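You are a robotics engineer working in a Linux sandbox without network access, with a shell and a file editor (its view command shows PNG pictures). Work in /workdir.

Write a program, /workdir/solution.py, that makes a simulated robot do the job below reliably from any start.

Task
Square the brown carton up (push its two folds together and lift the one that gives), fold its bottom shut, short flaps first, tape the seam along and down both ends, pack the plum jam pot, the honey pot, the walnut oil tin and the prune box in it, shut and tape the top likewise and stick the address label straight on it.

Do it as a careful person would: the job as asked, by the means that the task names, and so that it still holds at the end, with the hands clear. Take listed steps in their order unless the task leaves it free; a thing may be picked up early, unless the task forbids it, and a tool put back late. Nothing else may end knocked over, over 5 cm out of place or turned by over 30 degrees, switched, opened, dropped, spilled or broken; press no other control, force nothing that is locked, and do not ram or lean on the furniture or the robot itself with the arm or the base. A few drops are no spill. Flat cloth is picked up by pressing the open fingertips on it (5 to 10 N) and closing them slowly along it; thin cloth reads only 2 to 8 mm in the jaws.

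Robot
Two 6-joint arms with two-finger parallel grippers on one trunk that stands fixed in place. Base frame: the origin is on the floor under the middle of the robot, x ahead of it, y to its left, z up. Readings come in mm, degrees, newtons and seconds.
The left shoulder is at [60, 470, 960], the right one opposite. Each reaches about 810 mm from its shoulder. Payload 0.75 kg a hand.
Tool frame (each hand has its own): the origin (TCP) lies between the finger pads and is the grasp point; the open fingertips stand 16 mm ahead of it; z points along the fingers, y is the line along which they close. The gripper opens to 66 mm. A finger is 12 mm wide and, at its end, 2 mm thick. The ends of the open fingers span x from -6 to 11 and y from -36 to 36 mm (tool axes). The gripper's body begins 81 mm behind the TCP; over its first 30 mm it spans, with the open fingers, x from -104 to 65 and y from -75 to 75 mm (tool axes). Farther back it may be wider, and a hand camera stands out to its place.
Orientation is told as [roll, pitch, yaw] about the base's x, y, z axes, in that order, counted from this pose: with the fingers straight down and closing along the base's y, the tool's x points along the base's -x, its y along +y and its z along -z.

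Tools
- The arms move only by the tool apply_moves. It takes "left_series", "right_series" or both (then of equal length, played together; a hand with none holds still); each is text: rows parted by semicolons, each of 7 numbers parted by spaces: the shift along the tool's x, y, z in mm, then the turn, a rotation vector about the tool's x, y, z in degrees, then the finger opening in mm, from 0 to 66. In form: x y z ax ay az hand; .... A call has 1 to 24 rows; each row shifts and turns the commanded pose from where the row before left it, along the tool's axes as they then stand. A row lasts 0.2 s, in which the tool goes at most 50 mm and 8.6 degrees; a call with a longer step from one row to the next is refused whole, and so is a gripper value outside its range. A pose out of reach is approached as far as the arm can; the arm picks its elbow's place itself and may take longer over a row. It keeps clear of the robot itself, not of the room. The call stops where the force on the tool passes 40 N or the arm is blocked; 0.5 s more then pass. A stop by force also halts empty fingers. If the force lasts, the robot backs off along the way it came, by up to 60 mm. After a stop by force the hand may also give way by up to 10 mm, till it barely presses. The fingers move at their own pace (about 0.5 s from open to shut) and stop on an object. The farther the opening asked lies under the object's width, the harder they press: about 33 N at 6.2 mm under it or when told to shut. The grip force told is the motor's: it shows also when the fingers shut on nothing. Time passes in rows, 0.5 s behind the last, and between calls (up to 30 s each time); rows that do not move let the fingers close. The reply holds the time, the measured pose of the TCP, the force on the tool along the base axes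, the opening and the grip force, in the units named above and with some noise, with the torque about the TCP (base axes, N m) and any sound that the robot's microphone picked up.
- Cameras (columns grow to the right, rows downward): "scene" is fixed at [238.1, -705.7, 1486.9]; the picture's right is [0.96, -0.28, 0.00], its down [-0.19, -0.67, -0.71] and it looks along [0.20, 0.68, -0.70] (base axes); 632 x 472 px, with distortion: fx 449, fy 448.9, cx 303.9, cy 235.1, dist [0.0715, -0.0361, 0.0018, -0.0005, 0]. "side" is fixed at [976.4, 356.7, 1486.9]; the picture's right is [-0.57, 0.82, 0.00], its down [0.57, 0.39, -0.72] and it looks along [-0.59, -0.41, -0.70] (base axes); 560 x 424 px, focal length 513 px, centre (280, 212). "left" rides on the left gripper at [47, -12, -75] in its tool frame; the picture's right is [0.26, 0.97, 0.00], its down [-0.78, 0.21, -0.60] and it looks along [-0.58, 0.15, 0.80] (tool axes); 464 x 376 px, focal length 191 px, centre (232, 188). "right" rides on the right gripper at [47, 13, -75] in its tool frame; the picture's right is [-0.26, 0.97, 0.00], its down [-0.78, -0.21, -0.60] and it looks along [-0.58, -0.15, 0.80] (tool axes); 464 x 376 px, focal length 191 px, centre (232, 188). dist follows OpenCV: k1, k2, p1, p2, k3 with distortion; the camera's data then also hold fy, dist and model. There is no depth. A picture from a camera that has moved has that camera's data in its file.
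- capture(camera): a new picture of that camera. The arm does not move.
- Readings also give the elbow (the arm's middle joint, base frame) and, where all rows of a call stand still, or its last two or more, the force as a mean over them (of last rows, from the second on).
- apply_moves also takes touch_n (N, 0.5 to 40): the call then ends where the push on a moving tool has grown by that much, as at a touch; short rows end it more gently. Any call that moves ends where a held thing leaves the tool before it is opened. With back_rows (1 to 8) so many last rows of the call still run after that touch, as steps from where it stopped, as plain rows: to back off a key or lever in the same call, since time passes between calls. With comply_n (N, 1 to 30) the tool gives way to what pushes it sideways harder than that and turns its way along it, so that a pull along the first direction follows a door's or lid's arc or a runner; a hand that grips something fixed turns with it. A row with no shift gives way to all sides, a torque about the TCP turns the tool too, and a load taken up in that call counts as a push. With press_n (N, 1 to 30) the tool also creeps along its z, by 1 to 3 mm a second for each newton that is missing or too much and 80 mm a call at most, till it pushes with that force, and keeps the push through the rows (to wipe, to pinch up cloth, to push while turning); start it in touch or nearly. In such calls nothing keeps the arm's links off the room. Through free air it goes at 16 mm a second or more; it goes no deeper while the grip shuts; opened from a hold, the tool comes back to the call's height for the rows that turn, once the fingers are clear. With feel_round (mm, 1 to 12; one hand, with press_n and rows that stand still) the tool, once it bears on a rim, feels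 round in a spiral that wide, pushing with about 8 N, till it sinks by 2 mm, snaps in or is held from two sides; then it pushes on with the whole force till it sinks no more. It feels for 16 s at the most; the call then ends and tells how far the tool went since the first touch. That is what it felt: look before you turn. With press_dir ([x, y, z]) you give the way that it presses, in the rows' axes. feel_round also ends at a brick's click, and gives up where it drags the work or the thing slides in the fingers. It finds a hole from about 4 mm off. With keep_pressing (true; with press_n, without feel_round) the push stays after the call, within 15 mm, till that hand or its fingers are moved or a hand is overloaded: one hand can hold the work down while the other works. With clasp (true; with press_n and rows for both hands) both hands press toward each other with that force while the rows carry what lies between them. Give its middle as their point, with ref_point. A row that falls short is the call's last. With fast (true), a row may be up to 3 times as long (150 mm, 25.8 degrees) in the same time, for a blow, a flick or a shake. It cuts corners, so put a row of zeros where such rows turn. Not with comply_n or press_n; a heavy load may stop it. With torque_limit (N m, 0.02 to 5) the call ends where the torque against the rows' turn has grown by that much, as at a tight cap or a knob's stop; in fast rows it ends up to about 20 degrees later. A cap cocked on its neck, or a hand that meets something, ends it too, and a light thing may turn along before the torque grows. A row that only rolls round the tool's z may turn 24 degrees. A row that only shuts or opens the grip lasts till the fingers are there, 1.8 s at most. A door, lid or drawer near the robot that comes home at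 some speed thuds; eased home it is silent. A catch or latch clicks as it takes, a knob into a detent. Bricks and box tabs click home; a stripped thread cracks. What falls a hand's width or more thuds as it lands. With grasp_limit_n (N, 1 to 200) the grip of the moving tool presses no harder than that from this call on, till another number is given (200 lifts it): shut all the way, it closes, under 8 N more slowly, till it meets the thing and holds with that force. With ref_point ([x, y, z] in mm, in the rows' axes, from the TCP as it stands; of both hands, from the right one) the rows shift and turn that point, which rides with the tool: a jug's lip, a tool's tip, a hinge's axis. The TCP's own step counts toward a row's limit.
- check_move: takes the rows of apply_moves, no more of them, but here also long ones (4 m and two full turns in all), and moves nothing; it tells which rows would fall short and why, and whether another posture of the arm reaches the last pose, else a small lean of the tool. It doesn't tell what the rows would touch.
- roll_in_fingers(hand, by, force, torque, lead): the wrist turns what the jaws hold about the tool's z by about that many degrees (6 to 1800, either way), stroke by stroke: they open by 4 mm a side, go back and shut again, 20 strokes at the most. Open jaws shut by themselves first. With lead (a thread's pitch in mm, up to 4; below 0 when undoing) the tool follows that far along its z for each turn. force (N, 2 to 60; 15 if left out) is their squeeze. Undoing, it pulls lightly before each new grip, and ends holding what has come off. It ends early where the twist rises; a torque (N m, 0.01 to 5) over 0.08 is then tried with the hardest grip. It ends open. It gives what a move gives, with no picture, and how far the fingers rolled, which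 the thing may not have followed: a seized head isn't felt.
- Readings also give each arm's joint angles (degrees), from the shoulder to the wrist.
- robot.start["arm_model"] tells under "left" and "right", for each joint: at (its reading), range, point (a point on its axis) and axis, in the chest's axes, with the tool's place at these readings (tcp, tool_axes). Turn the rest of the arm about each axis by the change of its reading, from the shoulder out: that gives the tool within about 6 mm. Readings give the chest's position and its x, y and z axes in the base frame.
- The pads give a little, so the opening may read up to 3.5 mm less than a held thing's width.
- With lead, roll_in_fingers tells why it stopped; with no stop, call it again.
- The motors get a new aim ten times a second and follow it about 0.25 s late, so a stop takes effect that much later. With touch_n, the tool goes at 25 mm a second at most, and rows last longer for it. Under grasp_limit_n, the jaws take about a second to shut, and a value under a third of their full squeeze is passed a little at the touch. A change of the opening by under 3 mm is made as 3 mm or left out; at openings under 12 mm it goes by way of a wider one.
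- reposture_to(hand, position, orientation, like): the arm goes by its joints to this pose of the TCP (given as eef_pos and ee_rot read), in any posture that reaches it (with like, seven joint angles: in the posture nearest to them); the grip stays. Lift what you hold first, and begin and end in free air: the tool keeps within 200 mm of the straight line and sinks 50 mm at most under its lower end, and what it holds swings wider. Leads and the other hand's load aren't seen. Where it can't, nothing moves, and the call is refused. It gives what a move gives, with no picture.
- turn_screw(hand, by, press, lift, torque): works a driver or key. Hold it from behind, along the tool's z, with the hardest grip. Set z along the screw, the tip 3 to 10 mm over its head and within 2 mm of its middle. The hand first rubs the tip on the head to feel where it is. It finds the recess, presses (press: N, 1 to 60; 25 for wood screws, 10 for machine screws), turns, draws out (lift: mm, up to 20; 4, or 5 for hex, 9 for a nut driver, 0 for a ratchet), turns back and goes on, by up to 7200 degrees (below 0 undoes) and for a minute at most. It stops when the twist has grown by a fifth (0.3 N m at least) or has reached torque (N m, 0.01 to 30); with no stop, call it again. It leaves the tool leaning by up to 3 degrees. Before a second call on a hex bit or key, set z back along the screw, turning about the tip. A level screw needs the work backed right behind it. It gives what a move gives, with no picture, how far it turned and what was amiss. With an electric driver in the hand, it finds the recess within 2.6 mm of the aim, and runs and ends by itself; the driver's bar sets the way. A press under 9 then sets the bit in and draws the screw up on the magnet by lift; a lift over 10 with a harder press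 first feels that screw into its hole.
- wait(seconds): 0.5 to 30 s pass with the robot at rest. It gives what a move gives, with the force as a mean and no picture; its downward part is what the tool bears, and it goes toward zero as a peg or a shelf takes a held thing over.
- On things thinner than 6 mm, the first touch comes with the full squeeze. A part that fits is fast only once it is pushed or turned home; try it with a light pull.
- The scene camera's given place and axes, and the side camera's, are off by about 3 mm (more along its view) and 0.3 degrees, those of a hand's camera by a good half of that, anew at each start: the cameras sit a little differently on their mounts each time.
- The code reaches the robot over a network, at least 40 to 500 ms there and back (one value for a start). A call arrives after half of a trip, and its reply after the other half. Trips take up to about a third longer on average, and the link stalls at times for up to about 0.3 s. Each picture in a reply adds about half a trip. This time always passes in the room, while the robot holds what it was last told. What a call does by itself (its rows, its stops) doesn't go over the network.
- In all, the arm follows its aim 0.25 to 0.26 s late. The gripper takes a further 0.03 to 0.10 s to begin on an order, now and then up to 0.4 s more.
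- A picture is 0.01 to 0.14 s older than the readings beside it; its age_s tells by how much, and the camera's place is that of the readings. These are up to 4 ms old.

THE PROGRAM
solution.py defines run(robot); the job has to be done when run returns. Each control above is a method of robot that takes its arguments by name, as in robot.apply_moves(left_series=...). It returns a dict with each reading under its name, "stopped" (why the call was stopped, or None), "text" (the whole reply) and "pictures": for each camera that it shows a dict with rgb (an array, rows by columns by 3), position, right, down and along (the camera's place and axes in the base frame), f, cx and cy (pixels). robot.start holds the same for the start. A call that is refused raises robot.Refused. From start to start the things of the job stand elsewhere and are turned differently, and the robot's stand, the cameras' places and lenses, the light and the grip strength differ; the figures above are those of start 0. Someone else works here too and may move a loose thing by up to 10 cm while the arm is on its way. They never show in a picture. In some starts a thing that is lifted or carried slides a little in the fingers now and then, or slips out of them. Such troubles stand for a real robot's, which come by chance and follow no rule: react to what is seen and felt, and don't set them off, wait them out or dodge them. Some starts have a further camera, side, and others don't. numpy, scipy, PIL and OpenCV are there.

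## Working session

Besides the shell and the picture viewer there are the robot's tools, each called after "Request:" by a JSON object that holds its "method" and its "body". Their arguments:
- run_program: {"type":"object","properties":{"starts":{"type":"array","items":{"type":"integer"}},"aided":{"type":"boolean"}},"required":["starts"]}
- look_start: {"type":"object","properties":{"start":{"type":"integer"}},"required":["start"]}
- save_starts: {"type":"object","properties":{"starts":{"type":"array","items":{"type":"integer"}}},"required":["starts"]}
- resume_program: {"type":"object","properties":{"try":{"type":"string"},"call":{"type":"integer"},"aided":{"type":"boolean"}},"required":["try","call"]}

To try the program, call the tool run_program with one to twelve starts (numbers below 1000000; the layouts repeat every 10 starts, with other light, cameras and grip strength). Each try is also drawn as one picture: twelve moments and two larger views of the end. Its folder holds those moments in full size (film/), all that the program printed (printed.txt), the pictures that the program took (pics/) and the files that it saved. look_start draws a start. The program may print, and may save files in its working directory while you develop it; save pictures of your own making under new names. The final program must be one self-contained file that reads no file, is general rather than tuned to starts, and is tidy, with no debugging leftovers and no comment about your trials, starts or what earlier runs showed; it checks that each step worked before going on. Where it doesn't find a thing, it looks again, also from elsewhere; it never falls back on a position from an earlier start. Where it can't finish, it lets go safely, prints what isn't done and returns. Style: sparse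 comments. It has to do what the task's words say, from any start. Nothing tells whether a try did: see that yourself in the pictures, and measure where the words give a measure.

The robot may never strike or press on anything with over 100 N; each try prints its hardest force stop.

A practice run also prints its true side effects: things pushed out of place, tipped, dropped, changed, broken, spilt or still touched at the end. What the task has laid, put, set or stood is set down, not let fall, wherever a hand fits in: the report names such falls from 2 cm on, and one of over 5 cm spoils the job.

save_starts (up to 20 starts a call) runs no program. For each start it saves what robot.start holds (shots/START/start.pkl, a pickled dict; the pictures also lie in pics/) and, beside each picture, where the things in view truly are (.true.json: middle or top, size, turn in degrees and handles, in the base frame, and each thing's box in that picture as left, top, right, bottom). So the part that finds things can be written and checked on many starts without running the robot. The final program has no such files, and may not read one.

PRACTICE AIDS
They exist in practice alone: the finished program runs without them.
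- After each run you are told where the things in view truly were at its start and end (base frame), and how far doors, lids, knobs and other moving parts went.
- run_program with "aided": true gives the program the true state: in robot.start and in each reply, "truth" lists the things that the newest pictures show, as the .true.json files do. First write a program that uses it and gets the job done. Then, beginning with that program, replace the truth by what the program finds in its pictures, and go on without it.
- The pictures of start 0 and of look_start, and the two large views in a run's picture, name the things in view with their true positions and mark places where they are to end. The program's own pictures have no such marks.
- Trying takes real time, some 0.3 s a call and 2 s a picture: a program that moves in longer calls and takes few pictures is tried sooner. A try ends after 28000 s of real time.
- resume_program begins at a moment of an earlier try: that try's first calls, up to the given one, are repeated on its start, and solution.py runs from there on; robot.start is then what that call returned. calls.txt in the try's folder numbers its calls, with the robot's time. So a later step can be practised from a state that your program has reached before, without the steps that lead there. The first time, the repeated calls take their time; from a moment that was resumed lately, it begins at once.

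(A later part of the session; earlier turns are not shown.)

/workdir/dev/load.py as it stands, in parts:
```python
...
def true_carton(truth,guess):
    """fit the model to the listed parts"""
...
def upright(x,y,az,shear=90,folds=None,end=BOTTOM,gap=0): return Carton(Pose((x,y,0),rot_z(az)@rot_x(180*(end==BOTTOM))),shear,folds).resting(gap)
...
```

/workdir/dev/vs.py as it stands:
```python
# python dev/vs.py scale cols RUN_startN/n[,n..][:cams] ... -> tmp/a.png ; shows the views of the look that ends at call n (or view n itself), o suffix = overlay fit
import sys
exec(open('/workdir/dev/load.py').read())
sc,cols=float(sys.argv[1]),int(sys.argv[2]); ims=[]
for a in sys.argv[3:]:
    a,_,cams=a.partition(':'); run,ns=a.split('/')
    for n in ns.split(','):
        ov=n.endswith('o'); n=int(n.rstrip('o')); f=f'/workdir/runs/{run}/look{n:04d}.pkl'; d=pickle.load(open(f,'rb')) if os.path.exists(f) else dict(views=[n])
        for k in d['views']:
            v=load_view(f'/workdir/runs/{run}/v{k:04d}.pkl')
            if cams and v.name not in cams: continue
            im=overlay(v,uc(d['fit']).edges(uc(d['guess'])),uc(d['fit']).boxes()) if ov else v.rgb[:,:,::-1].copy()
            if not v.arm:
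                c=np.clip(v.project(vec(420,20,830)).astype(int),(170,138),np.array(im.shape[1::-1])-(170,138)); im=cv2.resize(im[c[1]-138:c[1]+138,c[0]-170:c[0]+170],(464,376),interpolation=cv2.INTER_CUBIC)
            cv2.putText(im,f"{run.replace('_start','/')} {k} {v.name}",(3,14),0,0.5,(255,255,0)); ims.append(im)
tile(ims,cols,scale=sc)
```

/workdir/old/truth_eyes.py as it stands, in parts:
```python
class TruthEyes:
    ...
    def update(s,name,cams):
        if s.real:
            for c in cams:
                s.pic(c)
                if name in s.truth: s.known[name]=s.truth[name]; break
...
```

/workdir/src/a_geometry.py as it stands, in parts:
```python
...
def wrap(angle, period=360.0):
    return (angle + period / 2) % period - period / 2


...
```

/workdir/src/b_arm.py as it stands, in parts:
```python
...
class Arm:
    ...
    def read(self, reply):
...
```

View /workdir/tmp/a.png

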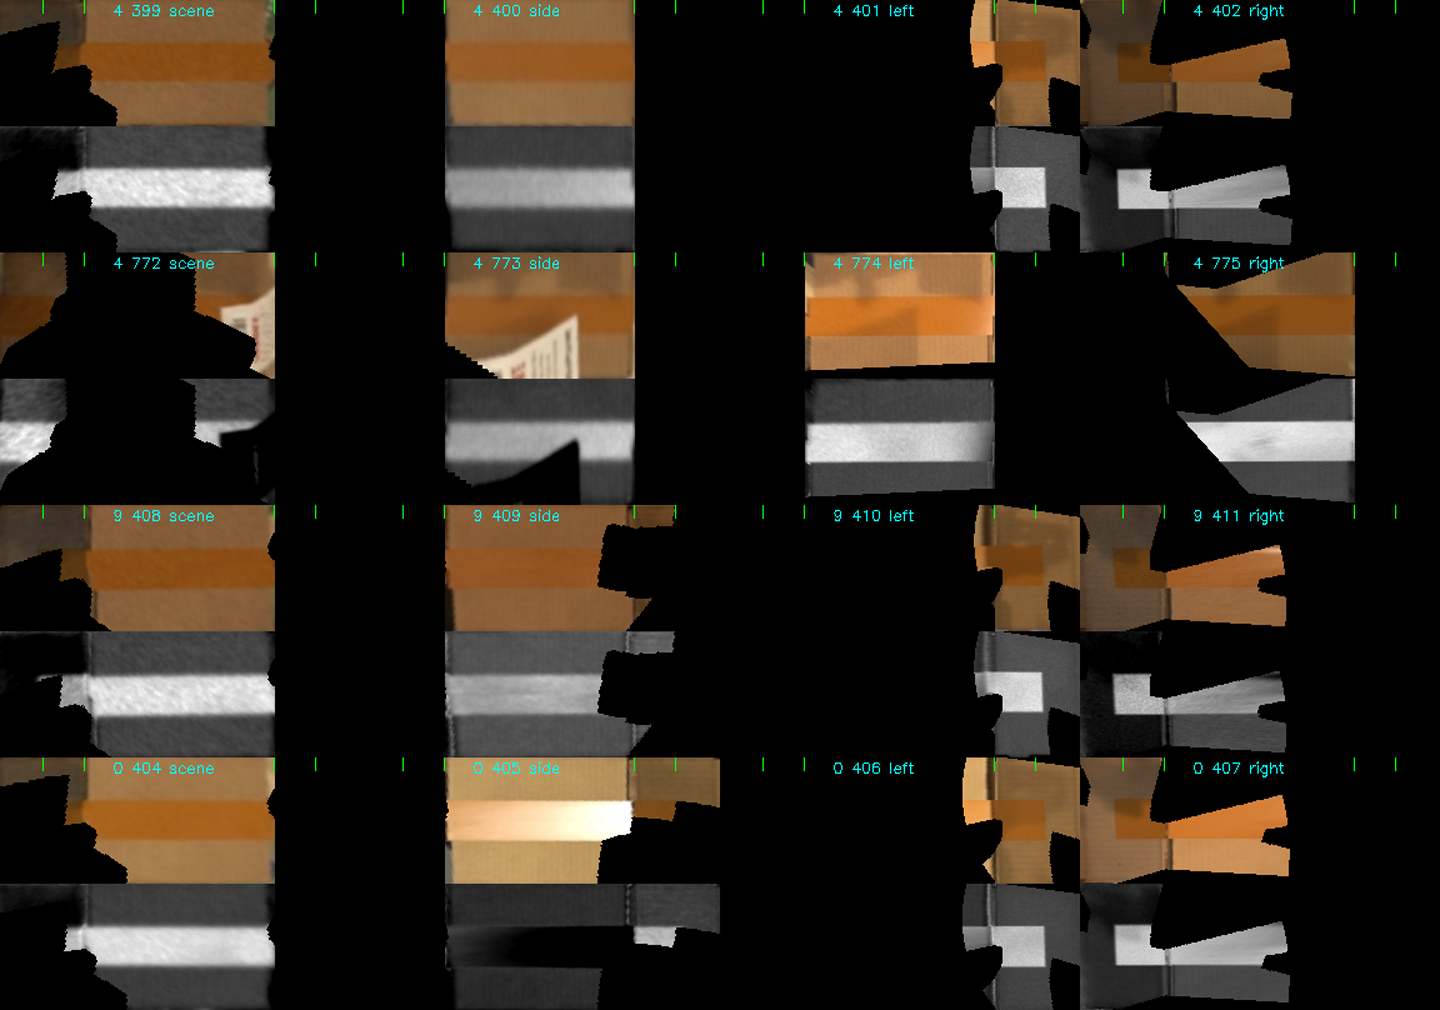

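```bash
cd /workdir && cp -r src old/src_083 && cat > tmp/lb.py <<'EOF'
exec(open('/workdir/dev/load.py').read())
for run,n in (('079_start3',804),('079_start4',798),('079_start9',804)):
    T={}
    for k in range(n,n+4): T.update(pickle.load(open(f'/workdir/runs/{run}/v{k:04d}.pkl','rb'))['truth'])
    c=true_carton(T,upright(397,28,52,end=TOP,folds={(s,e):90 for s in LONG+SHORT for e in (1,-1)})); l=T['address label']
    print(run,c.pose.inv@vec(*l['centre']),round(wrap(l['yaw']+90-c.pose.yaw,180),1),l['tilt'],round(c.shear,1))
EOF
python tmp/lb.py; python dev/vs.py 0.8 4 079_start3/781 079_start9/781 2>&1 | tail -1; grep "^L7[78]" runs/079_start3/dev.txt
```

```text
079_start3 [  0.5 -34.3  52.8] -0.5 0 87.4
079_start4 [ -2.8 -33.   53.8] 0.4 0 88.1
079_start9 [  1.7 -33.3  52.8] -1.4 0 87.4
L781 lay_label:30 q0.49 n100 f1 0.3s err[-0.9, 0.8, 0.2] yaw0.3 tilt0 sh-0.3 {'lb': 6, 'rt': -6} worst8 
```

```bash
cd /workdir && wc -l src/*.py && cat solution.py && cat dev/load.py
```

```text
  130 src/a_geometry.py
  320 src/b_arm.py
  136 src/c_camera.py
  170 src/c_edges.py
   78 src/d_carton.py
   81 src/d_things.py
  101 src/e_travel.py
  158 src/f_sight.py
  164 src/g_square.py
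  127 src/h_shut.py
   89 src/i_tape.py
   74 src/j_pack.py
   45 src/k_label.py
    5 src/m_job.py
 1678 total
exec(open('/workdir/dev/load.py').read())
class Mix:
    def rep(s,tag):
        if type(s.robot).__name__=='Fake': return
        s._seen={n:t for n,t in s.truth.items()}; t=s.true(s.carton); s.carton=t or s.carton; o=[]
        for a in s.arms:
            f=t.pose.inv@(a.pose@TIP); z=t.pose.R.T@a.pose.R[:,2]; y=t.pose.R.T@a.pose.R[:,1]
            o.append(f"{f.round()} tilt{atand(z[2],abs(z[0])):.0f} tw{atand(z[1],abs(z[0])):.0f} r{atand(y[1],-y[2]):.0f}")
        print(tag,s.n,t.pose.p.round(),round(t.pose.yaw),t.pose.R[:,2].round(2).tolist(),'|',' | '.join(o))
    def clasping(self, place, roll, tilt, out=0.0, force=12.0):
        frame = place @ Pose(R=rot_x(180 - roll)); half=self.w/2+2
        height = 20 - half * np.sign(tilt) * (1 - cosd(tilt))
        return {arm: (at_tip(frame @ vec(sign * (113.5 + half * sind(abs(tilt)) + out), 0, height),
                             frame.R @ axes(vec(-sign * cosd(tilt), 0, sind(tilt)), y=-Z)),
                      self.w, -sign * force * frame.R[:, 0]) for arm, sign in zip(self.arms, (1, -1))}
    def turn_over(self):
        self.w=16
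        together = lambda steps: {arm: [step[arm] for step in steps] for arm in self.arms}
        go=lambda steps,speed=14,**k:self.follow({arm: [(pose + arm.lag, *rest) for pose, *rest in route] for arm, route in together(steps).items()}, speed=speed,**k)
        here = lambda: Pose((*self.carton.pose.p[:2],866.4),rot_z(self.carton.pose.yaw))
        aloft=Pose((420,-25,925),rot_z(85)); land=Pose((415,-25,792.4),rot_z(66))
        def air(roll): return aloft-aloft.R@rot_x(180-roll)@(20*Z)
        rolling=lambda:[self.clasping(air(k),k,0) for k in range(0,181,15)]
        lift=lambda H:[self.clasping(H+3*Z,0,34),self.clasping(land+77*Z,0,30),self.clasping(land+77*Z,0,10),self.clasping(air(0),0,0)]
        down=lambda:[self.clasping(land+60*Z,180,-6),self.clasping(land+25*Z,180,-13),self.clasping(land+8*Z,180,-14)]
        for arm in (self.right, self.left):
            self.approach(arm, self.w, [step[arm][0] for step in (self.clasping(here() + 45 * Z, 0,34, 24), *lift(here()),*rolling(),*down())])
        self.look(); self.view('scene')
        H=here()
        self.lead(together([self.clasping(H + 15 * Z, 0, 34, 16, 0)]), speed=15)
        self.settle({arm: pose for arm, (pose, *_) in self.clasping(H, 0, 34, 8).items()}, tolerance=2.5)
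        self.lead(together([self.clasping(H, 0, 34, 0, force) for force in (2, 12)])); self.rep('on')
        go(lift(H)); self.rep('aloft')
        for w in (16,16,0,0,30):
            self.w=w
            go(rolling()); self.rep(f'w{w} rolled')
            go(down()); self.rep('  down')
            go([self.clasping(land-3*Z,180,-14)],speed=6,rest=1); self.rep('  landed')
            go(down()[::-1]+rolling()[-1:]); self.rep('  up')
            go(rolling()[::-1]); self.rep('  back')
        self.w=16
        go(rolling()+down()); go([self.clasping(land-3*Z,180,-14)],speed=6,rest=1); self.rep('  landed')
        goal=STATIONS[TOP]+52.4*Z
        go([self.clasping(land-3*Z,180,-34),self.clasping(goal-3*Z,180,-34)]); self.rep('  station')
        go([self.clasping(goal-3*Z,180,-34,0,0),self.clasping(goal,180,-34,18,0)],speed=6); self.rep('  off')
        go([self.clasping(goal+70*Z,180,-34,30,0)]); self.rep('  away')
class W(Mix,Watch): pass
class DryJob(Mix,DryJob): pass
def run(robot): main(robot,4,4,resume=('079_start5',393),cls=W)
import glob as _g
for _f in sorted(_g.glob('/workdir/src/*.py')): exec(compile(open(_f).read(),_f,'exec'))
import pickle,os,json,time,sys
np.set_printoptions(precision=1,suppress=True,linewidth=200)
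def fake_body(n):
    class R: start=pickle.load(open(f'/workdir/shots/{n}/start.pkl','rb'))
    return Body(R)
def set_cal(arms,values):
    for arm,own in zip(arms,values.reshape(2,18)):
        arm.offsets, arm.mount = own[:6], Pose.small(own[12:]); arm.base = Pose(arm.shoulder) @ Pose.small(own[6:12]) @ Pose(-arm.shoulder); arm.pose=arm.pose_at(arm.q)
def ortho(v,z,x0,x1,y0,y1,s,grid=50):
    xs=np.arange(x1,x0,-1/s); ys=np.arange(y1,y0,-1/s)
    P=np.stack([*np.meshgrid(xs,ys,indexing='ij'),np.full((len(xs),len(ys)),z)],-1); uv=v.project(P).astype(np.float32)
    im=cv2.remap(v.rgb[:,:,::-1].copy(),uv[...,0],uv[...,1],cv2.INTER_CUBIC)
    if grid:
        for x in range(int(np.ceil(x0/grid)*grid),int(x1),grid):
            cv2.line(im,(0,int((x1-x)*s)),(im.shape[1],int((x1-x)*s)),(255,255,0),1); cv2.putText(im,str(x),(2,int((x1-x)*s)-2),0,0.4,(255,255,255))
        for y in range(int(np.ceil(y0/grid)*grid),int(y1),grid):
            cv2.line(im,(int((y1-y)*s),0),(int((y1-y)*s),im.shape[0]),(255,255,0),1); cv2.putText(im,str(y),(int((y1-y)*s)+2,12),0,0.4,(255,255,255))
    return im
def tile(ims,cols,path='/workdir/tmp/a.png',scale=1):
    h=max(i.shape[0] for i in ims); w=max(i.shape[1] for i in ims)
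    ims=[cv2.copyMakeBorder(i,0,h-i.shape[0],0,w-i.shape[1],0) for i in ims]; ims+=[np.zeros_like(ims[0])]*(-len(ims)%cols)
    im=np.vstack([np.hstack(ims[i:i+cols]) for i in range(0,len(ims),cols)])
    cv2.imwrite(path,cv2.resize(im,None,fx=scale,fy=scale,interpolation=cv2.INTER_AREA if scale<1 else cv2.INTER_CUBIC))
def load_view(path):
    d=pickle.load(open(path,'rb')); v=View.__new__(View); v.__dict__.update(d); v.pose=Pose(*d['pose']); v.arm=d['arm']; v.name=v.arm or ('scene' if v.rgb.shape[1]>600 else 'side')
    if 'free' in d: v.image=np.dstack([cv2.GaussianBlur(v.rgb,(0,0),0.6),cv2.imdecode(d['free'],0)])
    return v
class DevMixin:
    """call counting, marks, truth, saved views"""
    n=0; truth={}
    def call(s,control,**k):
        r=super().call(control,**k); s.n+=1; s.last=r; s.last_control=control
        if r.get('truth'): s.truth={t['name'].replace('brown carton','c'):t for t in r['truth']}
        if control!='capture':
            pickle.dump((s.n,r['t'],bool(r.get('stopped')),[(a.q,a.aim_q,a.force,np.array(r.get(a.name+'_torque',[0,0,0])),a.width) for a in s.arms]),open('log.pkl','ab'))
            extra=[l for l in r['text'].split('\n') if l.strip() and not l.startswith(('t:','left_','right_','chest')) and 'joints allow' not in l and 'stops so far' not in l]
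            if extra or r.get('stopped'): print('  >>',s.n,str(r.get('stopped'))[:70],[e[:110] for e in extra if not e.startswith('stopped')])
        return r
    def mark(s,tag=''):
        if s.last_control=='capture': s.call('wait',seconds=0.5)
        def flat(o):
            if isinstance(o,Pose): return ('#P',o.p,o.R)
            if isinstance(o,Arm): return ('#A',o.name)
            if isinstance(o,dict): return {flat(k):flat(v) for k,v in o.items()}
            if isinstance(o,list): return [flat(v) for v in o]
            if type(o).__name__ in globals() and hasattr(o,'__dict__') and not isinstance(o,type): return ('#O',type(o).__name__,flat(o.__dict__))
            if isinstance(o,tuple): return ('#T',tuple(flat(v) for v in o))
            return o
        st=flat({k:v for k,v in s.__dict__.items() if k not in('robot','last','arms','left','right') and k[0]!='_'}); arms=[flat(a.__dict__) for a in s.arms]
        pickle.dump((st,arms),open(f'state_{s.n}.pkl','wb')); print('MARK',tag,s.n)
    @classmethod
    def resume(cls,robot,run,n):
        s=cls.__new__(cls); st,arms=pickle.load(open(f'/workdir/runs/{run}/state_{n}.pkl','rb'))
        s.arms=[Arm.__new__(Arm),Arm.__new__(Arm)]; s.left,s.right=s.arms
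        def un(o):
            if isinstance(o,tuple):
                if o[0]=='#P': return Pose(o[1],o[2])
                if o[0]=='#A': return s.arms[o[1]=='right']
                if o[0]=='#T': return tuple(un(v) for v in o[1])
                if o[0]=='#O': x=globals()[o[1]].__new__(globals()[o[1]]); x.__dict__.update(un(o[2])); return x
            if isinstance(o,dict): return {un(k):un(v) for k,v in o.items()}
            if isinstance(o,list): return [un(v) for v in o]
            return o
        for a,d in zip(s.arms,arms): a.__dict__.update(un(d))
        s.__dict__.update(un(st)); s.robot=robot
        for a in s.arms:
            if not hasattr(a,'sent'): a.sent=a.aim_nominal; a.push=np.zeros(3); a.push_at=TIP
            if not hasattr(a,'lag'): a.lag=np.zeros(3)
            if not hasattr(a,'slip'): a.slip=np.zeros(6)
            if not hasattr(a,'load'): a.load=np.zeros((0,3))
        if not hasattr(s,'things'): s.things={'goods':[(Pose((450,310,770)),vec(130,100,32))],'gun':[(Pose((677,211,769)),vec(63,154,29))],'feeder':[(Pose((445,-340,778)),vec(80,60,38))]}
        if robot is not None: s.last=robot.start
        return s
    def pic(s,cam,tag=None):
        name=cam if isinstance(cam,str) else cam.name
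        return s.view(name)
    def keep(s,v,tag=None):
        pickle.dump(dict(free=cv2.imencode('.png',v.image[...,3])[1],q=getattr(v,'q',None),on_tool=v.arm and (v.on_tool.p,v.on_tool.R),qs=[a.q for a in s.arms],rgb=v.rgb,lens=v.lens,dist=v.dist,pose=(v.pose.p,v.pose.R),arm=v.arm and v.arm.name,truth=s.truth,tools=[(a.pose.p,a.pose.R,a.width) for a in s.arms]),open(f'v{s.n:04d}{"_"+tag if tag else ""}.pkl','wb'))
    def show(s,tag='',*names):
        o=[''.join(w[0] for w in n.split()[1:])+f"={t['now']:.0f}" for n,t in s.truth.items() if 'now' in t]
        c=s.truth.get('c'); print(tag,s.n,(c['centre'],c['yaw'],c['tilt']) if c else '',' '.join(o),*[(t['centre'],t['yaw'],t['tilt']) for n,t in s.truth.items() if any(k in n for k in names)])
    def snap(s,tag='',guess=None,cams=('scene',)):
        t={}
        for c in cams: s.pic(c); t.update(s.truth)
        s.truth=t
        if type(s.robot).__name__=='Fake': s.c=guess or s.c; s.things['carton']=s.c.boxes(); return s.c
        s.c=true_carton(t,guess or s.c); s.things['carton']=s.c.boxes(); print(tag,s.n,desc(s.c)); return s.c
    def st(s,a,tag=''): print(' ',tag,a.name[0],a.pose.p,'e',a.pose.p-a.aim.p,'de',to_rotvec(a.pose.R@a.aim.R.T),'f',a.force,'w',a.width,'q',a.q.round().astype(int))
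    def goto(s,a,pose,flip=False):
        q=[q for q in a.solutions(pose) if (q[4]<0)==flip]
        if not q: raise Failure(f'no posture {pose.p}')
        s.swing(a,q[0])
class Dev(DevMixin,Traveller):
    @classmethod
    def fresh(cls,robot,n):
        s=cls(robot); set_cal(s.arms,pickle.load(open(f'/workdir/dev/cal{n}.pkl','rb')))
        dx,dy,dw={3:(2,-6,-0.6),14:(5.5,0.5,0.3)}[n]; g=(Pose((473+dx,-40+dy,0),rot_z(dw))@Pose((-473,40,0))).inv
        for a in s.arms: a.base=g@a.base; a.pose=a.pose_at(a.q)
        return s
def tip(p,R): return Pose.placing(TIP,np.asarray(p,float),R)
def cam_aim(a,pos,target,down):
    cam=Pose(vec(47,-12,-75),axes(vec(-.58,.15,.8),x=vec(.26,.97,0))) if a.name=='left' else Pose(vec(47,13,-75),axes(vec(-.58,-.15,.8),x=vec(-.26,.97,0)))
    return Pose(pos,axes(np.asarray(target,float)-pos,y=np.asarray(down,float)))@cam.inv
def gunpose(p,az,beta):
    t=heading(az); return Pose(p,np.column_stack([cosd(beta)*t+sind(beta)*Z,-sind(beta)*t+cosd(beta)*Z,np.cross(t,Z)]))
def look_pose(a,pos,target,down=Z,off=18):
    P=cam_aim(a,pos,target,down); right=unit(np.cross(down,np.asarray(target,float)-pos))
    return P.turned(-off*right,np.asarray(pos,float))
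def rate(a,poses):
    o=[]
    for q in a.solutions(poses[0]):
        p=a.track(dense(poses),q)
        if p is not None: o.append((round(min(a.margin(x) for x in p)),round(min(abs(x[4]) for x in p)),bool(q[4]<0),p))
    return o
def gap(a,qa,ga,c,qc,gc):
    from scipy.spatial.distance import cdist
    (A,ra),(B,rb)=a.shell(qa,ga),c.shell(qc,gc); return (cdist(A,B)-ra[:,None]-rb).min()
def read_log(run):
    o=[]; f=open(_g.glob(f'/workdir/runs/{run}*/log.pkl')[0],'rb')
    while True:
        try: o.append(pickle.load(f))
        except EOFError: return o
def jac(a,q):
    P=a.nominal(q); J=[]
    for e in np.eye(6):
        Q=a.nominal(q+0.01*e); J.append(np.r_[(Q.p-P.p)/1000/np.radians(0.01),to_rotvec(Q.R@P.R.T)/0.01])
    return np.array(J).T
def true_carton(truth,guess):
    """fit the model to the listed parts"""
    obs=[]; folds=dict(guess.folds); sh=guess.shear
    for n,t in truth.items():
        w=n.split()
        if w[0]!='c' or len(w)==2: continue
        if len(w)==1: obs.append((lambda c:c.wall('front').p,t['centre']))
        elif w[2]=='wall': obs.append((lambda c,s=w[1]:c.wall(s).p,t['centre'])); sh=t['now'] if w[1]!='back' else 180-t['now']
        else:
            e=TOP if w[2]=='top' else BOTTOM; folds[w[1],e]=t['now']
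            obs.append((lambda c,s=w[1],e=e:c.hinge(s,e).p,t['pivot'])); obs.append((lambda c,s=w[1],e=e:c.flap(s,e)@vec(0,0,38),t['centre']))
    mk=lambda x:Carton(guess.pose@Pose.small(x),sh,folds)
    r=least_squares(lambda x:np.concatenate([f(mk(x))-p for f,p in obs]+[1e-3*x]),np.zeros(6))
    if np.abs(r.fun).max()>2.5: print('  truth fit',np.abs(r.fun).max().round(1))
    return mk(r.x)
def desc(c):
    P=c.pose; return f"p{P.p} az{P.yaw:.1f} up{P.R[:,2].round(2).tolist()} sh{c.shear:.0f} "+' '.join(f"{s[0]}{'t' if e>0 else 'b'}={v:.0f}" for (s,e),v in c.folds.items() if abs(v)>2)
def lying(x,y,yaw=0,shear=2): 
    c=Carton(Pose(R=axes(X,x=Y)),shear); return c.but(Pose((x,y,742),rot_z(yaw))@Pose(-c.wall('front').p)@c.pose)
def upright(x,y,az,shear=90,folds=None,end=BOTTOM,gap=0): return Carton(Pose((x,y,0),rot_z(az)@rot_x(180*(end==BOTTOM))),shear,folds).resting(gap)
GUNPTS=np.vstack([block((-12,170),(0,30),(-29,29),step=25),block((174,294),(23,43),(-20,20),step=25)]+[vec(103,60,0)+50*heading(a)+Z*z for a in range(0,360,30) for z in (-25,25)])
def true_gun(t,guess):
    t=t['red tape gun']
    def f(x):
        G=guess@Pose.small(x); r=[G@vec(140,50.5,0)-t['centre'],(np.degrees(np.arccos(np.clip(-G.R[2,2],-1,1)))-t['tilt'])*np.ones(1),1e-2*x]
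        if abs(G.R[2,0])<0.93: r.append(cosd(np.degrees(np.arcsin(G.R[2,0])))*wrap(G.yaw-180-t['yaw'])*np.ones(1))
        else: r.append(np.zeros(1))
        if 'handles' in t: r.append(G@vec(234,33.5,0)-t['handles'][0])
        return np.concatenate(r)
    return guess@Pose.small(least_squares(f,np.zeros(6)).x)

def load_survey(run):
    """body with calibration, live views, merged truth"""
    n=int(run.split('start')[1]); b=fake_body(n if n<20 else 0); vs=[]; T={}
    set_cal(b.arms,pickle.load(open(f'/workdir/runs/{run}/cal.pkl','rb')))
    for p in sorted(_g.glob(f'/workdir/runs/{run}/v*.pkl')):
        d=pickle.load(open(p,'rb')); v=View.__new__(View); v.rgb,v.lens,v.dist=d['rgb'],d['lens'],d['dist']; v.arm={'left':b.left,'right':b.right}.get(d['arm']); v.tag=p[:-4].split('_')[-1]; v.truth=d['truth']
        v.name=d['arm'] or ('scene' if v.rgb.shape[1]>600 else 'side'); v.qs=d['qs']; v.widths=[t[2] for t in d['tools']]
        if v.arm: v.q=d['q']; v.on_tool=Pose(*d['on_tool'])
        else: v.told=Pose(*d['pose'])
        v.locate(); vs.append(v); T.update(d['truth'])
    return b,vs,T
def prep(b,v):
    for a,q,w in zip(b.arms,v.qs,v.widths): a.q=q; a.pose=a.pose_at(q); a.width=w
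    v.blot_out([p for a in b.arms for p in a.bodies(a is v.arm)])
def overlay(v,edges,boxes=(),scale=1):
    im=cv2.resize(v.rgb[:,:,::-1].copy(),None,fx=scale,fy=scale,interpolation=cv2.INTER_CUBIC); ok=~hidden(edges[:,0],v.pose.p,boxes)&(v.sample(v.image,edges[None,:,0])[0,:,3]>0)
    for m,t,_ in edges[ok]:
        a,c=((v.project(np.array([m-0.6*t,m+0.6*t]))+0.5)*scale-0.5)*16
        if min(a.min(),c.min())>-5000: cv2.line(im,tuple(a.astype(int)),tuple(c.astype(int)),(255,255,0),1,cv2.LINE_AA,4)
    return im
exec(compile(open('/workdir/dev/job.py').read(),'/workdir/dev/job.py','exec'))
```

```bash
cd /workdir && cat src/a_geometry.py src/b_arm.py
```

```text
import itertools

import cv2
import numpy as np
from scipy import ndimage, sparse
from scipy.optimize import least_squares
from scipy.sparse.csgraph import dijkstra
from scipy.spatial.distance import cdist
from scipy.spatial.transform import Rotation

X, Y, Z = np.eye(3)
DOWN = np.diag([-1.0, 1.0, -1.0])


class Failure(Exception):
    """A step cannot be done."""


def require(condition, complaint):
    if not condition:
        raise Failure(complaint)


def vec(*values):
    return np.array(values, float)


def unit(v):
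    return np.asarray(v, float) / np.linalg.norm(v, axis=-1, keepdims=True)


def norm(v):
    return np.linalg.norm(v, axis=-1)


def sind(angle):
    return np.sin(np.radians(angle))


def cosd(angle):
    return np.cos(np.radians(angle))


def atand(y, x):
    return np.degrees(np.arctan2(y, x))


def wrap(angle, period=360.0):
    return (angle + period / 2) % period - period / 2


def rot_x(angle):
    c, s = cosd(angle), sind(angle)
    return np.array([[1, 0, 0], [0, c, -s], [0, s, c]])


def rot_y(angle):
    c, s = cosd(angle), sind(angle)
    return np.array([[c, 0, s], [0, 1, 0], [-s, 0, c]])


def rot_z(angle):
    c, s = cosd(angle), sind(angle)
    return np.array([[c, -s, 0], [s, c, 0], [0, 0, 1]])


def from_rotvec(degrees):
    return cv2.Rodrigues(np.radians(np.asarray(degrees, float)))[0]


def to_rotvec(matrix):
    return np.degrees(Rotation.from_matrix(matrix).as_rotvec())


def heading(azimuth, elevation=0.0):
    return vec(cosd(azimuth) * cosd(elevation), sind(azimuth) * cosd(elevation), sind(elevation))


def axes(z, x=None, y=None):
    """Rotation with the given z axis and its x (or y) axis as near as possible to the one given."""
    z = unit(z)
    y = unit(np.cross(z, x)) if y is None else unit(y - z * np.dot(y, z))
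    return np.column_stack([np.cross(y, z), y, z])


class Pose:
    def __init__(self, p=(0, 0, 0), R=np.eye(3)):
        self.p, self.R = np.array(p, float), np.array(R, float)

    def __matmul__(self, other):
        if isinstance(other, Pose):
            return Pose(self.p + self.R @ other.p, self.R @ other.R)
        return np.asarray(other, float) @ self.R.T + self.p

    def __add__(self, shift):
        return Pose(self.p + shift, self.R)

    def __sub__(self, shift):
        return Pose(self.p - shift, self.R)

    @property
    def inv(self):
        return Pose(-self.R.T @ self.p, self.R.T)

    @property
    def yaw(self):
        return atand(self.R[1, 0], self.R[0, 0])

    def ahead(self, distance):
        return self + distance * self.R[:, 2]

    def turned(self, rotvec, about):
        R = from_rotvec(rotvec)
        return Pose(about + R @ (self.p - about), R @ self.R)

    def toward(self, other, share):
        turn = to_rotvec(self.R.T @ other.R)
        return Pose(self.p + share * (other.p - self.p), self.R @ from_rotvec(share * turn))

    def gap(self, other):
        return norm(other.p - self.p), norm(to_rotvec(self.R.T @ other.R))

    @staticmethod
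    def small(six):
        return Pose(six[:3], from_rotvec(six[3:]))

    @staticmethod
    def placing(local, point, R):
        """The pose with rotation R that brings its point `local` to `point`."""
        return Pose(point - R @ np.asarray(local, float), R)
JOINTS = [0, 1, 3, 4, 5, 6]
TIP = vec(2.5, 0, 16)
OPEN = 66.0
STIFFNESS = vec(1.1, 4.6, 4.3, 0.8, 1.5, 0.15)  # N m per degree


def block(*spans, step=20):
    """Points spread through a box."""
    ticks = [np.linspace(low, high, int(np.ceil(abs(high - low) / step)) + 1) for low, high in spans]
    return np.stack(np.meshgrid(*ticks, indexing='ij'), -1).reshape(-1, 3)


PALM = [block((-25, 25), (-75, 75), (-105, -80), step=26), block((-40, 22), (-22, 22), (-200, -100), step=33),
        block((-106, -55), (-30, 30), (-140, -95), step=30), block((38, 64), (-24, 24), (-96, -70), step=26)]
FINGER = np.vstack([block((-5 - 25 * k, 9 + 21 * k), (5 * k, 2 + 24 * k), (z, z), step=30)
                    for z in np.arange(16, -66, -10) for k in [min(1, (16 - z) / 60)]])


def dense(poses, speed=20.0, turn=6.0):
    """The poses with more between them."""
    filled = [poses[0]]
    for start, goal in zip(poses, poses[1:]):
        steps = int((np.array(start.gap(goal)) / (speed, turn)).max()) + 1
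        filled += [start.toward(goal, k / steps) for k in range(1, steps + 1)]
    return filled


def fingers(grip):
    return [(FINGER + Y * grip / 2) * vec(1, side, 1) for side in (1, -1)]


def hand_points(grip):
    return np.vstack(PALM + fingers(grip))


class Arm:
    """Kinematics and state of one arm. Poses are true ones unless they are called nominal."""

    def __init__(self, name, model, chest):
        self.name = name
        points, joint_axes = np.array(model['point'])[JOINTS], np.array(model['axis'])[JOINTS]
        self.range = np.array(model['range'])[JOINTS]
        self.sign = np.sign(joint_axes[0, 2])
        self.shoulder = points[1] + chest
        at = np.array(model['at'])[JOINTS]
        self.upper = (rot_z(self.sign * at[0]) @ rot_y(at[1])).T @ (points[2] - points[1]) * vec(1, 0, 1)
        self.fore = norm(points[4] - points[2])
        self.hand = norm(model['tcp'] - points[4])
        self.offsets, self.base, self.mount = np.zeros(6), Pose(), Pose()
        self.grip, self.push, self.push_at, self.load = OPEN, np.zeros(3), TIP, np.zeros((0, 3))

    def links(self, q):
        """Nominal elbow, wrist and tool pose."""
        swing = rot_z(self.sign * q[0])
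        forearm = swing @ rot_y(q[1] + q[2])
        elbow = self.shoulder + swing @ rot_y(q[1]) @ self.upper
        wrist = elbow + self.fore * forearm[:, 2]
        R = forearm @ rot_z(self.sign * q[3]) @ rot_y(q[4]) @ rot_z(self.sign * q[5])
        return elbow, wrist, Pose(wrist + self.hand * R[:, 2], R)

    def nominal(self, q):
        return self.links(q)[2]

    def pose_at(self, q):
        return self.base @ self.nominal(q + self.offsets)

    def shell(self, q, grip):
        """Balls that stand for the hand and the arm's links: centres and radii."""
        elbow, wrist, tool = self.links(q + self.offsets)
        hand = tool @ np.vstack([hand_points(grip), self.load])
        links = np.vstack([np.linspace(self.shoulder, elbow, 8), np.linspace(elbow, wrist, 10)])
        return self.base @ np.vstack([hand, links]), np.r_[np.zeros(len(hand)), np.full(len(links), 40.0)]

    def bodies(self, hand_only=False):
        """Convex parts of the arm as it stands."""
        parts = [self.pose @ part for part in fingers(self.width)]
        if hand_only:
            return parts
        joints = self.base @ np.array([self.shoulder, *self.links(self.q + self.offsets)[:2]])
        ball = 38 * unit(block((-1, 1), (-1, 1), (-1, 1), step=0.7))
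        return parts + [self.pose @ part for part in PALM] + [np.vstack([a + ball, b + ball]) for a, b in zip(joints, joints[1:])]

    def nominal_solutions(self, pose):
        w = pose.p - self.hand * pose.R[:, 2] - self.shoulder
        upper, reach = norm(self.upper), norm(w)
        cosine = (reach ** 2 - upper ** 2 - self.fore ** 2) / (2 * upper * self.fore)
        if abs(cosine) > 1:
            return []
        bend, crook = np.degrees(np.arccos(cosine)), atand(self.upper[0], self.upper[2])
        swing = atand(w[1], w[0])
        q1 = atand(norm(w[:2]), w[2]) - atand(self.fore * sind(bend), upper + self.fore * cosine) - crook
        M = (rot_z(swing) @ rot_y(q1 + bend + crook)).T @ pose.R
        a, b, c = atand(M[1, 2], M[0, 2]), atand(norm(M[:2, 2]), M[2, 2]), atand(M[2, 1], -M[2, 0])
        s = self.sign
        return [vec(s * swing, q1, bend + crook, s * wrap(a + flip), -b if flip else b, s * wrap(c + flip))
                for flip in (0, 180)]

    def margin(self, q):
        """Degrees to the nearest joint limit or to the stretched elbow."""
        return min((q - self.range[:, 0]).min(), (self.range[:, 1] - q).min(), q[2] - 15)

    def solutions(self, pose):
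        found = [wrap(q - self.offsets) for q in self.nominal_solutions(self.base.inv @ pose)]
        return [q for q in found if self.margin(q) > 1]

    def joints_for(self, pose, near):
        return min(self.solutions(pose), key=lambda q: norm(q - near), default=None)

    def track(self, poses, q):
        """Joints along closely spaced poses, or None where the arm cannot follow them."""
        path = []
        for pose in poses:
            following = self.joints_for(pose, q)
            if following is None or np.abs(following - q).max() > 50:
                return None
            q = following
            path.append(q)
        return path

    def can_follow(self, route):
        poses = dense(route)
        return any(self.track(poses, q) for q in self.solutions(poses[0]))

    def read(self, reply):
        get = lambda key: reply[f'{self.name}_{key}']
        R = Rotation.from_euler('xyz', get('ee_rot'), degrees=True).as_matrix() @ DOWN
        self.reading = Pose(get('eef_pos'), R)
        self.q = np.array(get('joint angles'))[JOINTS]
        self.pose = self.pose_at(self.q)
        self.force = np.array(reply.get(f'{self.name}_mean force', get('contact_force')))
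        self.width = get('grip_width')

    def forget_aim(self):
        self.aim_q, self.sent = self.q.copy(), self.reading
        self.push, self.lag, self.slip = np.zeros(3), np.zeros(3), np.zeros(6)

    @property
    def aim(self):
        return self.pose_at(self.aim_q)

    def strain(self, q, push):
        """How far the soft joints must be aimed beyond q for the hand to push with this force."""
        if not push.any():
            return 0
        point = self.pose_at(q) @ self.push_at
        return vec(*[(self.pose_at(q + 0.1 * step) @ self.push_at - point) @ push for step in np.eye(6)]) / 1.745 / STIFFNESS

    def sag(self, q):
        """How far weight and friction leave the joints from their aim."""
        elbow, wrist, tool = self.links(q)
        outward = heading(self.sign * q[0])
        load = (0.55 * (elbow - self.shoulder) + 0.35 * (wrist - elbow) + 0.3 * (tool.p - wrist)) @ outward / 300
        friction = vec(0, 0.2 + 0.85 * abs(load), 0.42, 0.2, 0.2, 0.15)
        return vec(0, 1.7 * load - 0.45, 0.25, 0, 0, 0) - friction * self.slip

    def stairs(self, path):
        """The path with shoulder and elbow moving in turn where their friction would add up."""
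        steps, last = [], self.aim_q
        for goal, *rest in path:
            change = goal - last
            if change[1] * change[2] < 0 and min(last[2], goal[2]) < 62:
                parts = int(abs(change[2]) / 2) + 1
                ease = np.sign(change) * vec(0, 0.15, 0.15, 0, 0, 0)
                first, second = np.eye(6)[[1, 2] if change[1] < 0 else [2, 1]]
                for q in np.linspace(last, goal, parts + 1)[1:]:
                    steps += [(q - second * (change / parts + ease), *rest)] * 2 + [(q - first * ease, *rest)] * 2
            else:
                steps.append((goal, *rest))
            last = goal
        return steps

    def commands(self, steps):
        """Nominal poses and grips to command for these steps, after the present one."""
        commands, self.lag = [(self.sent, self.grip)], np.zeros(3)
        for q, self.grip, self.push in steps:
            self.slip = np.clip(self.slip + np.clip((q - self.aim_q) / 0.15, -1, 1), -1, 1)
            self.aim_q = q
            commands.append((self.nominal(q + self.strain(q, self.push) - self.sag(q)), self.grip))
        return commands

    def row(self, pose, grip):
        step = self.sent.inv @ pose
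        six = np.round(np.r_[step.p, to_rotvec(step.R)], 3)
        self.sent = self.sent @ Pose.small(six)
        return ' '.join(f'{value:.3f}' for value in (*six, grip))


class Body:
    """Both arms, with the motions that the job is made of."""

    def __init__(self, robot):
        self.robot = robot
        start = robot.start
        chest = np.round(start['chest position'])
        self.arms = [Arm(name, start['arm_model'][name], chest) for name in ('left', 'right')]
        self.left, self.right = self.arms
        for arm in self.arms:
            arm.read(start)
            arm.forget_aim()

    def call(self, control, **arguments):
        try:
            reply = getattr(self.robot, control)(**arguments)
        except self.robot.Refused as refusal:
            raise Failure(f'{control} was refused: {refusal}')
        if 'left_eef_pos' in reply:
            for arm in self.arms:
                arm.read(reply)
        return reply

    def play(self, paths, **options):
        """Runs paths {arm: [(joints, grip, push), ...]} of equal length. Returns False if something is in the way.

        Friction in a stretched arm can pass for a force, so a stopped path is taken up again while it makes headway."""
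        held = {arm: [(arm.aim_q, arm.grip, arm.push)] for arm in self.arms if arm not in paths}
        for attempt in range(5):
            if self.send({arm: arm.stairs(path) if attempt and held else path for arm, path in paths.items()}, **options):
                return True
            if held:
                self.send(held)
            done = min(np.argmin([norm(q - arm.q) for q, _, _ in path]) for arm, path in paths.items())
            if attempt and not done:
                break
            paths = {arm: path[done:] for arm, path in paths.items()}
        return False

    def send(self, paths, **options):
        commands = {arm: arm.commands(path) for arm, path in paths.items()}
        rows = {arm: [] for arm in paths}
        for legs in zip(*[zip(own, own[1:]) for own in commands.values()]):
            parts = int((np.array([start.gap(goal) for (start, _), (goal, _) in legs]) / (48, 8.3)).max()) + 1
            for arm, ((start, _), (goal, grip)) in zip(paths, legs):
                rows[arm] += [arm.row(start.toward(goal, k / parts), grip) for k in range(1, parts + 1)]
        for first in range(0, max(map(len, rows.values())), 24):
            series = {f'{arm.name}_series': '; '.join(own[first:first + 24]) for arm, own in rows.items()}
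            reply = self.call('apply_moves', **series, **options)
            if reply['stopped'] or 'out of reach' in reply['text']:
                for arm in self.arms:
                    arm.forget_aim()
                return False
        return True

    def follow(self, routes, speed=30.0, turn=6.0, rest=0, **options):
        """Straight moves of all arms in step through waypoints: poses, (pose, grip) or (pose, grip, push)."""
        routes = {arm: route if isinstance(route, list) else [route] for arm, route in routes.items()}
        paths = {arm: [(arm.aim_q, arm.grip, arm.push)] for arm in routes}
        for waypoints in zip(*routes.values()):
            legs, steps = {}, 1
            for arm, waypoint in zip(routes, waypoints):
                q, *held = paths[arm][-1]
                goal, *given = waypoint if isinstance(waypoint, tuple) else (waypoint,)
                grip, push = given + held[len(given):]
                legs[arm] = arm.pose_at(q), goal, grip, push
                distance, angle = arm.pose_at(q).gap(goal)
                steps = max(steps, int(np.ceil(max(distance / speed, angle / turn, norm(push - held[1]) / 2.5) - 1e-3)))
            shares = np.arange(1, steps + 1) / steps
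            for arm, (start, goal, grip, push) in legs.items():
                q, _, pushed = paths[arm][-1]
                path = arm.track([start.toward(goal, share) for share in shares], q)
                if path is None:
                    raise Failure(f'the {arm.name} hand cannot reach {np.round(goal.p)}')
                paths[arm] += [(q, grip, pushed + share * (push - pushed)) for q, share in zip(path, shares)]
        return self.play({arm: path[1:] + path[-1:] * rest for arm, path in paths.items()}, **options)

    def move(self, arm, route, **options):
        return self.follow({arm: route}, **options)

    def set_grip(self, arm, width, **options):
        return self.play({arm: [(arm.aim_q, width, arm.push)]}, **options)

    def press(self, pushes, **options):
        return self.follow({arm: (arm.aim, arm.grip, vec(*push)) for arm, push in pushes.items()}, **options)

    def lead(self, routes, limit=14.0, speed=8.0, free=None, **options):
        """Follows waypoints one call each, aiming ahead by as much as the hands have lagged.

        The first hand's lag along `free` is left alone."""
        routes = {arm: route if isinstance(route, list) else [route] for arm, route in routes.items()}
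        for waypoints in zip(*routes.values()):
            goals = {arm: each if isinstance(each, tuple) else (each,) for arm, each in zip(routes, waypoints)}
            lags = {arm: arm.lag for arm in routes}
            if not self.follow({arm: (goal + arm.lag, *rest) for arm, (goal, *rest) in goals.items()}, speed=speed, **options):
                return False
            for arm, (goal, *_) in goals.items():
                error = goal.p - arm.pose.p
                if free is not None and arm is next(iter(goals)):
                    error -= free * (error @ free)
                lag = lags[arm] + 0.7 * error
                arm.lag = lag * min(1, limit / max(norm(lag), 1e-6))
        return True

    def settle(self, goals, tolerance=1.5, tries=4, **options):
        """Goes to the goals and takes up what the soft joints leave."""
        for _ in range(tries):
            if not self.lead(goals, rest=1, **options):
                return False
            if all(norm(goal.p - arm.pose.p) < tolerance for arm, goal in goals.items()):
                break
        return True

    def swing(self, arm, goal):
        """Moves by the joints. Rows cannot take the wrist through its straight posture."""
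        start = arm.aim_q
        if start[4] * goal[4] < 0:
            before, after = (start + (goal - start) * np.clip((bend * np.sign(goal[4]) - start[4]) / (goal[4] - start[4]), 0, 1)
                             for bend in (-12, 12))
            if not (self.swing(arm, before) and self.reposture(arm, after)):
                return False
        steps = int(np.ceil(np.abs((goal - arm.aim_q) / (4, 4, 4, 6, 6, 7)).max() - 0.01))
        return self.play({arm: [(q, arm.grip, arm.push) for q in np.linspace(arm.aim_q, goal, steps + 1)[1:]]})

    def reposture(self, arm, q):
        goal = arm.nominal(q)
        angles = Rotation.from_matrix(goal.R @ DOWN).as_euler('xyz', degrees=True)
        reply = self.call('reposture_to', hand=arm.name, position=goal.p.tolist(), orientation=angles.tolist(),
                          like=np.insert(q, 2, 0).tolist())
        arm.aim_q, arm.sent = q, goal
        if reply['stopped']:
            arm.forget_aim()
        return not reply['stopped']
```

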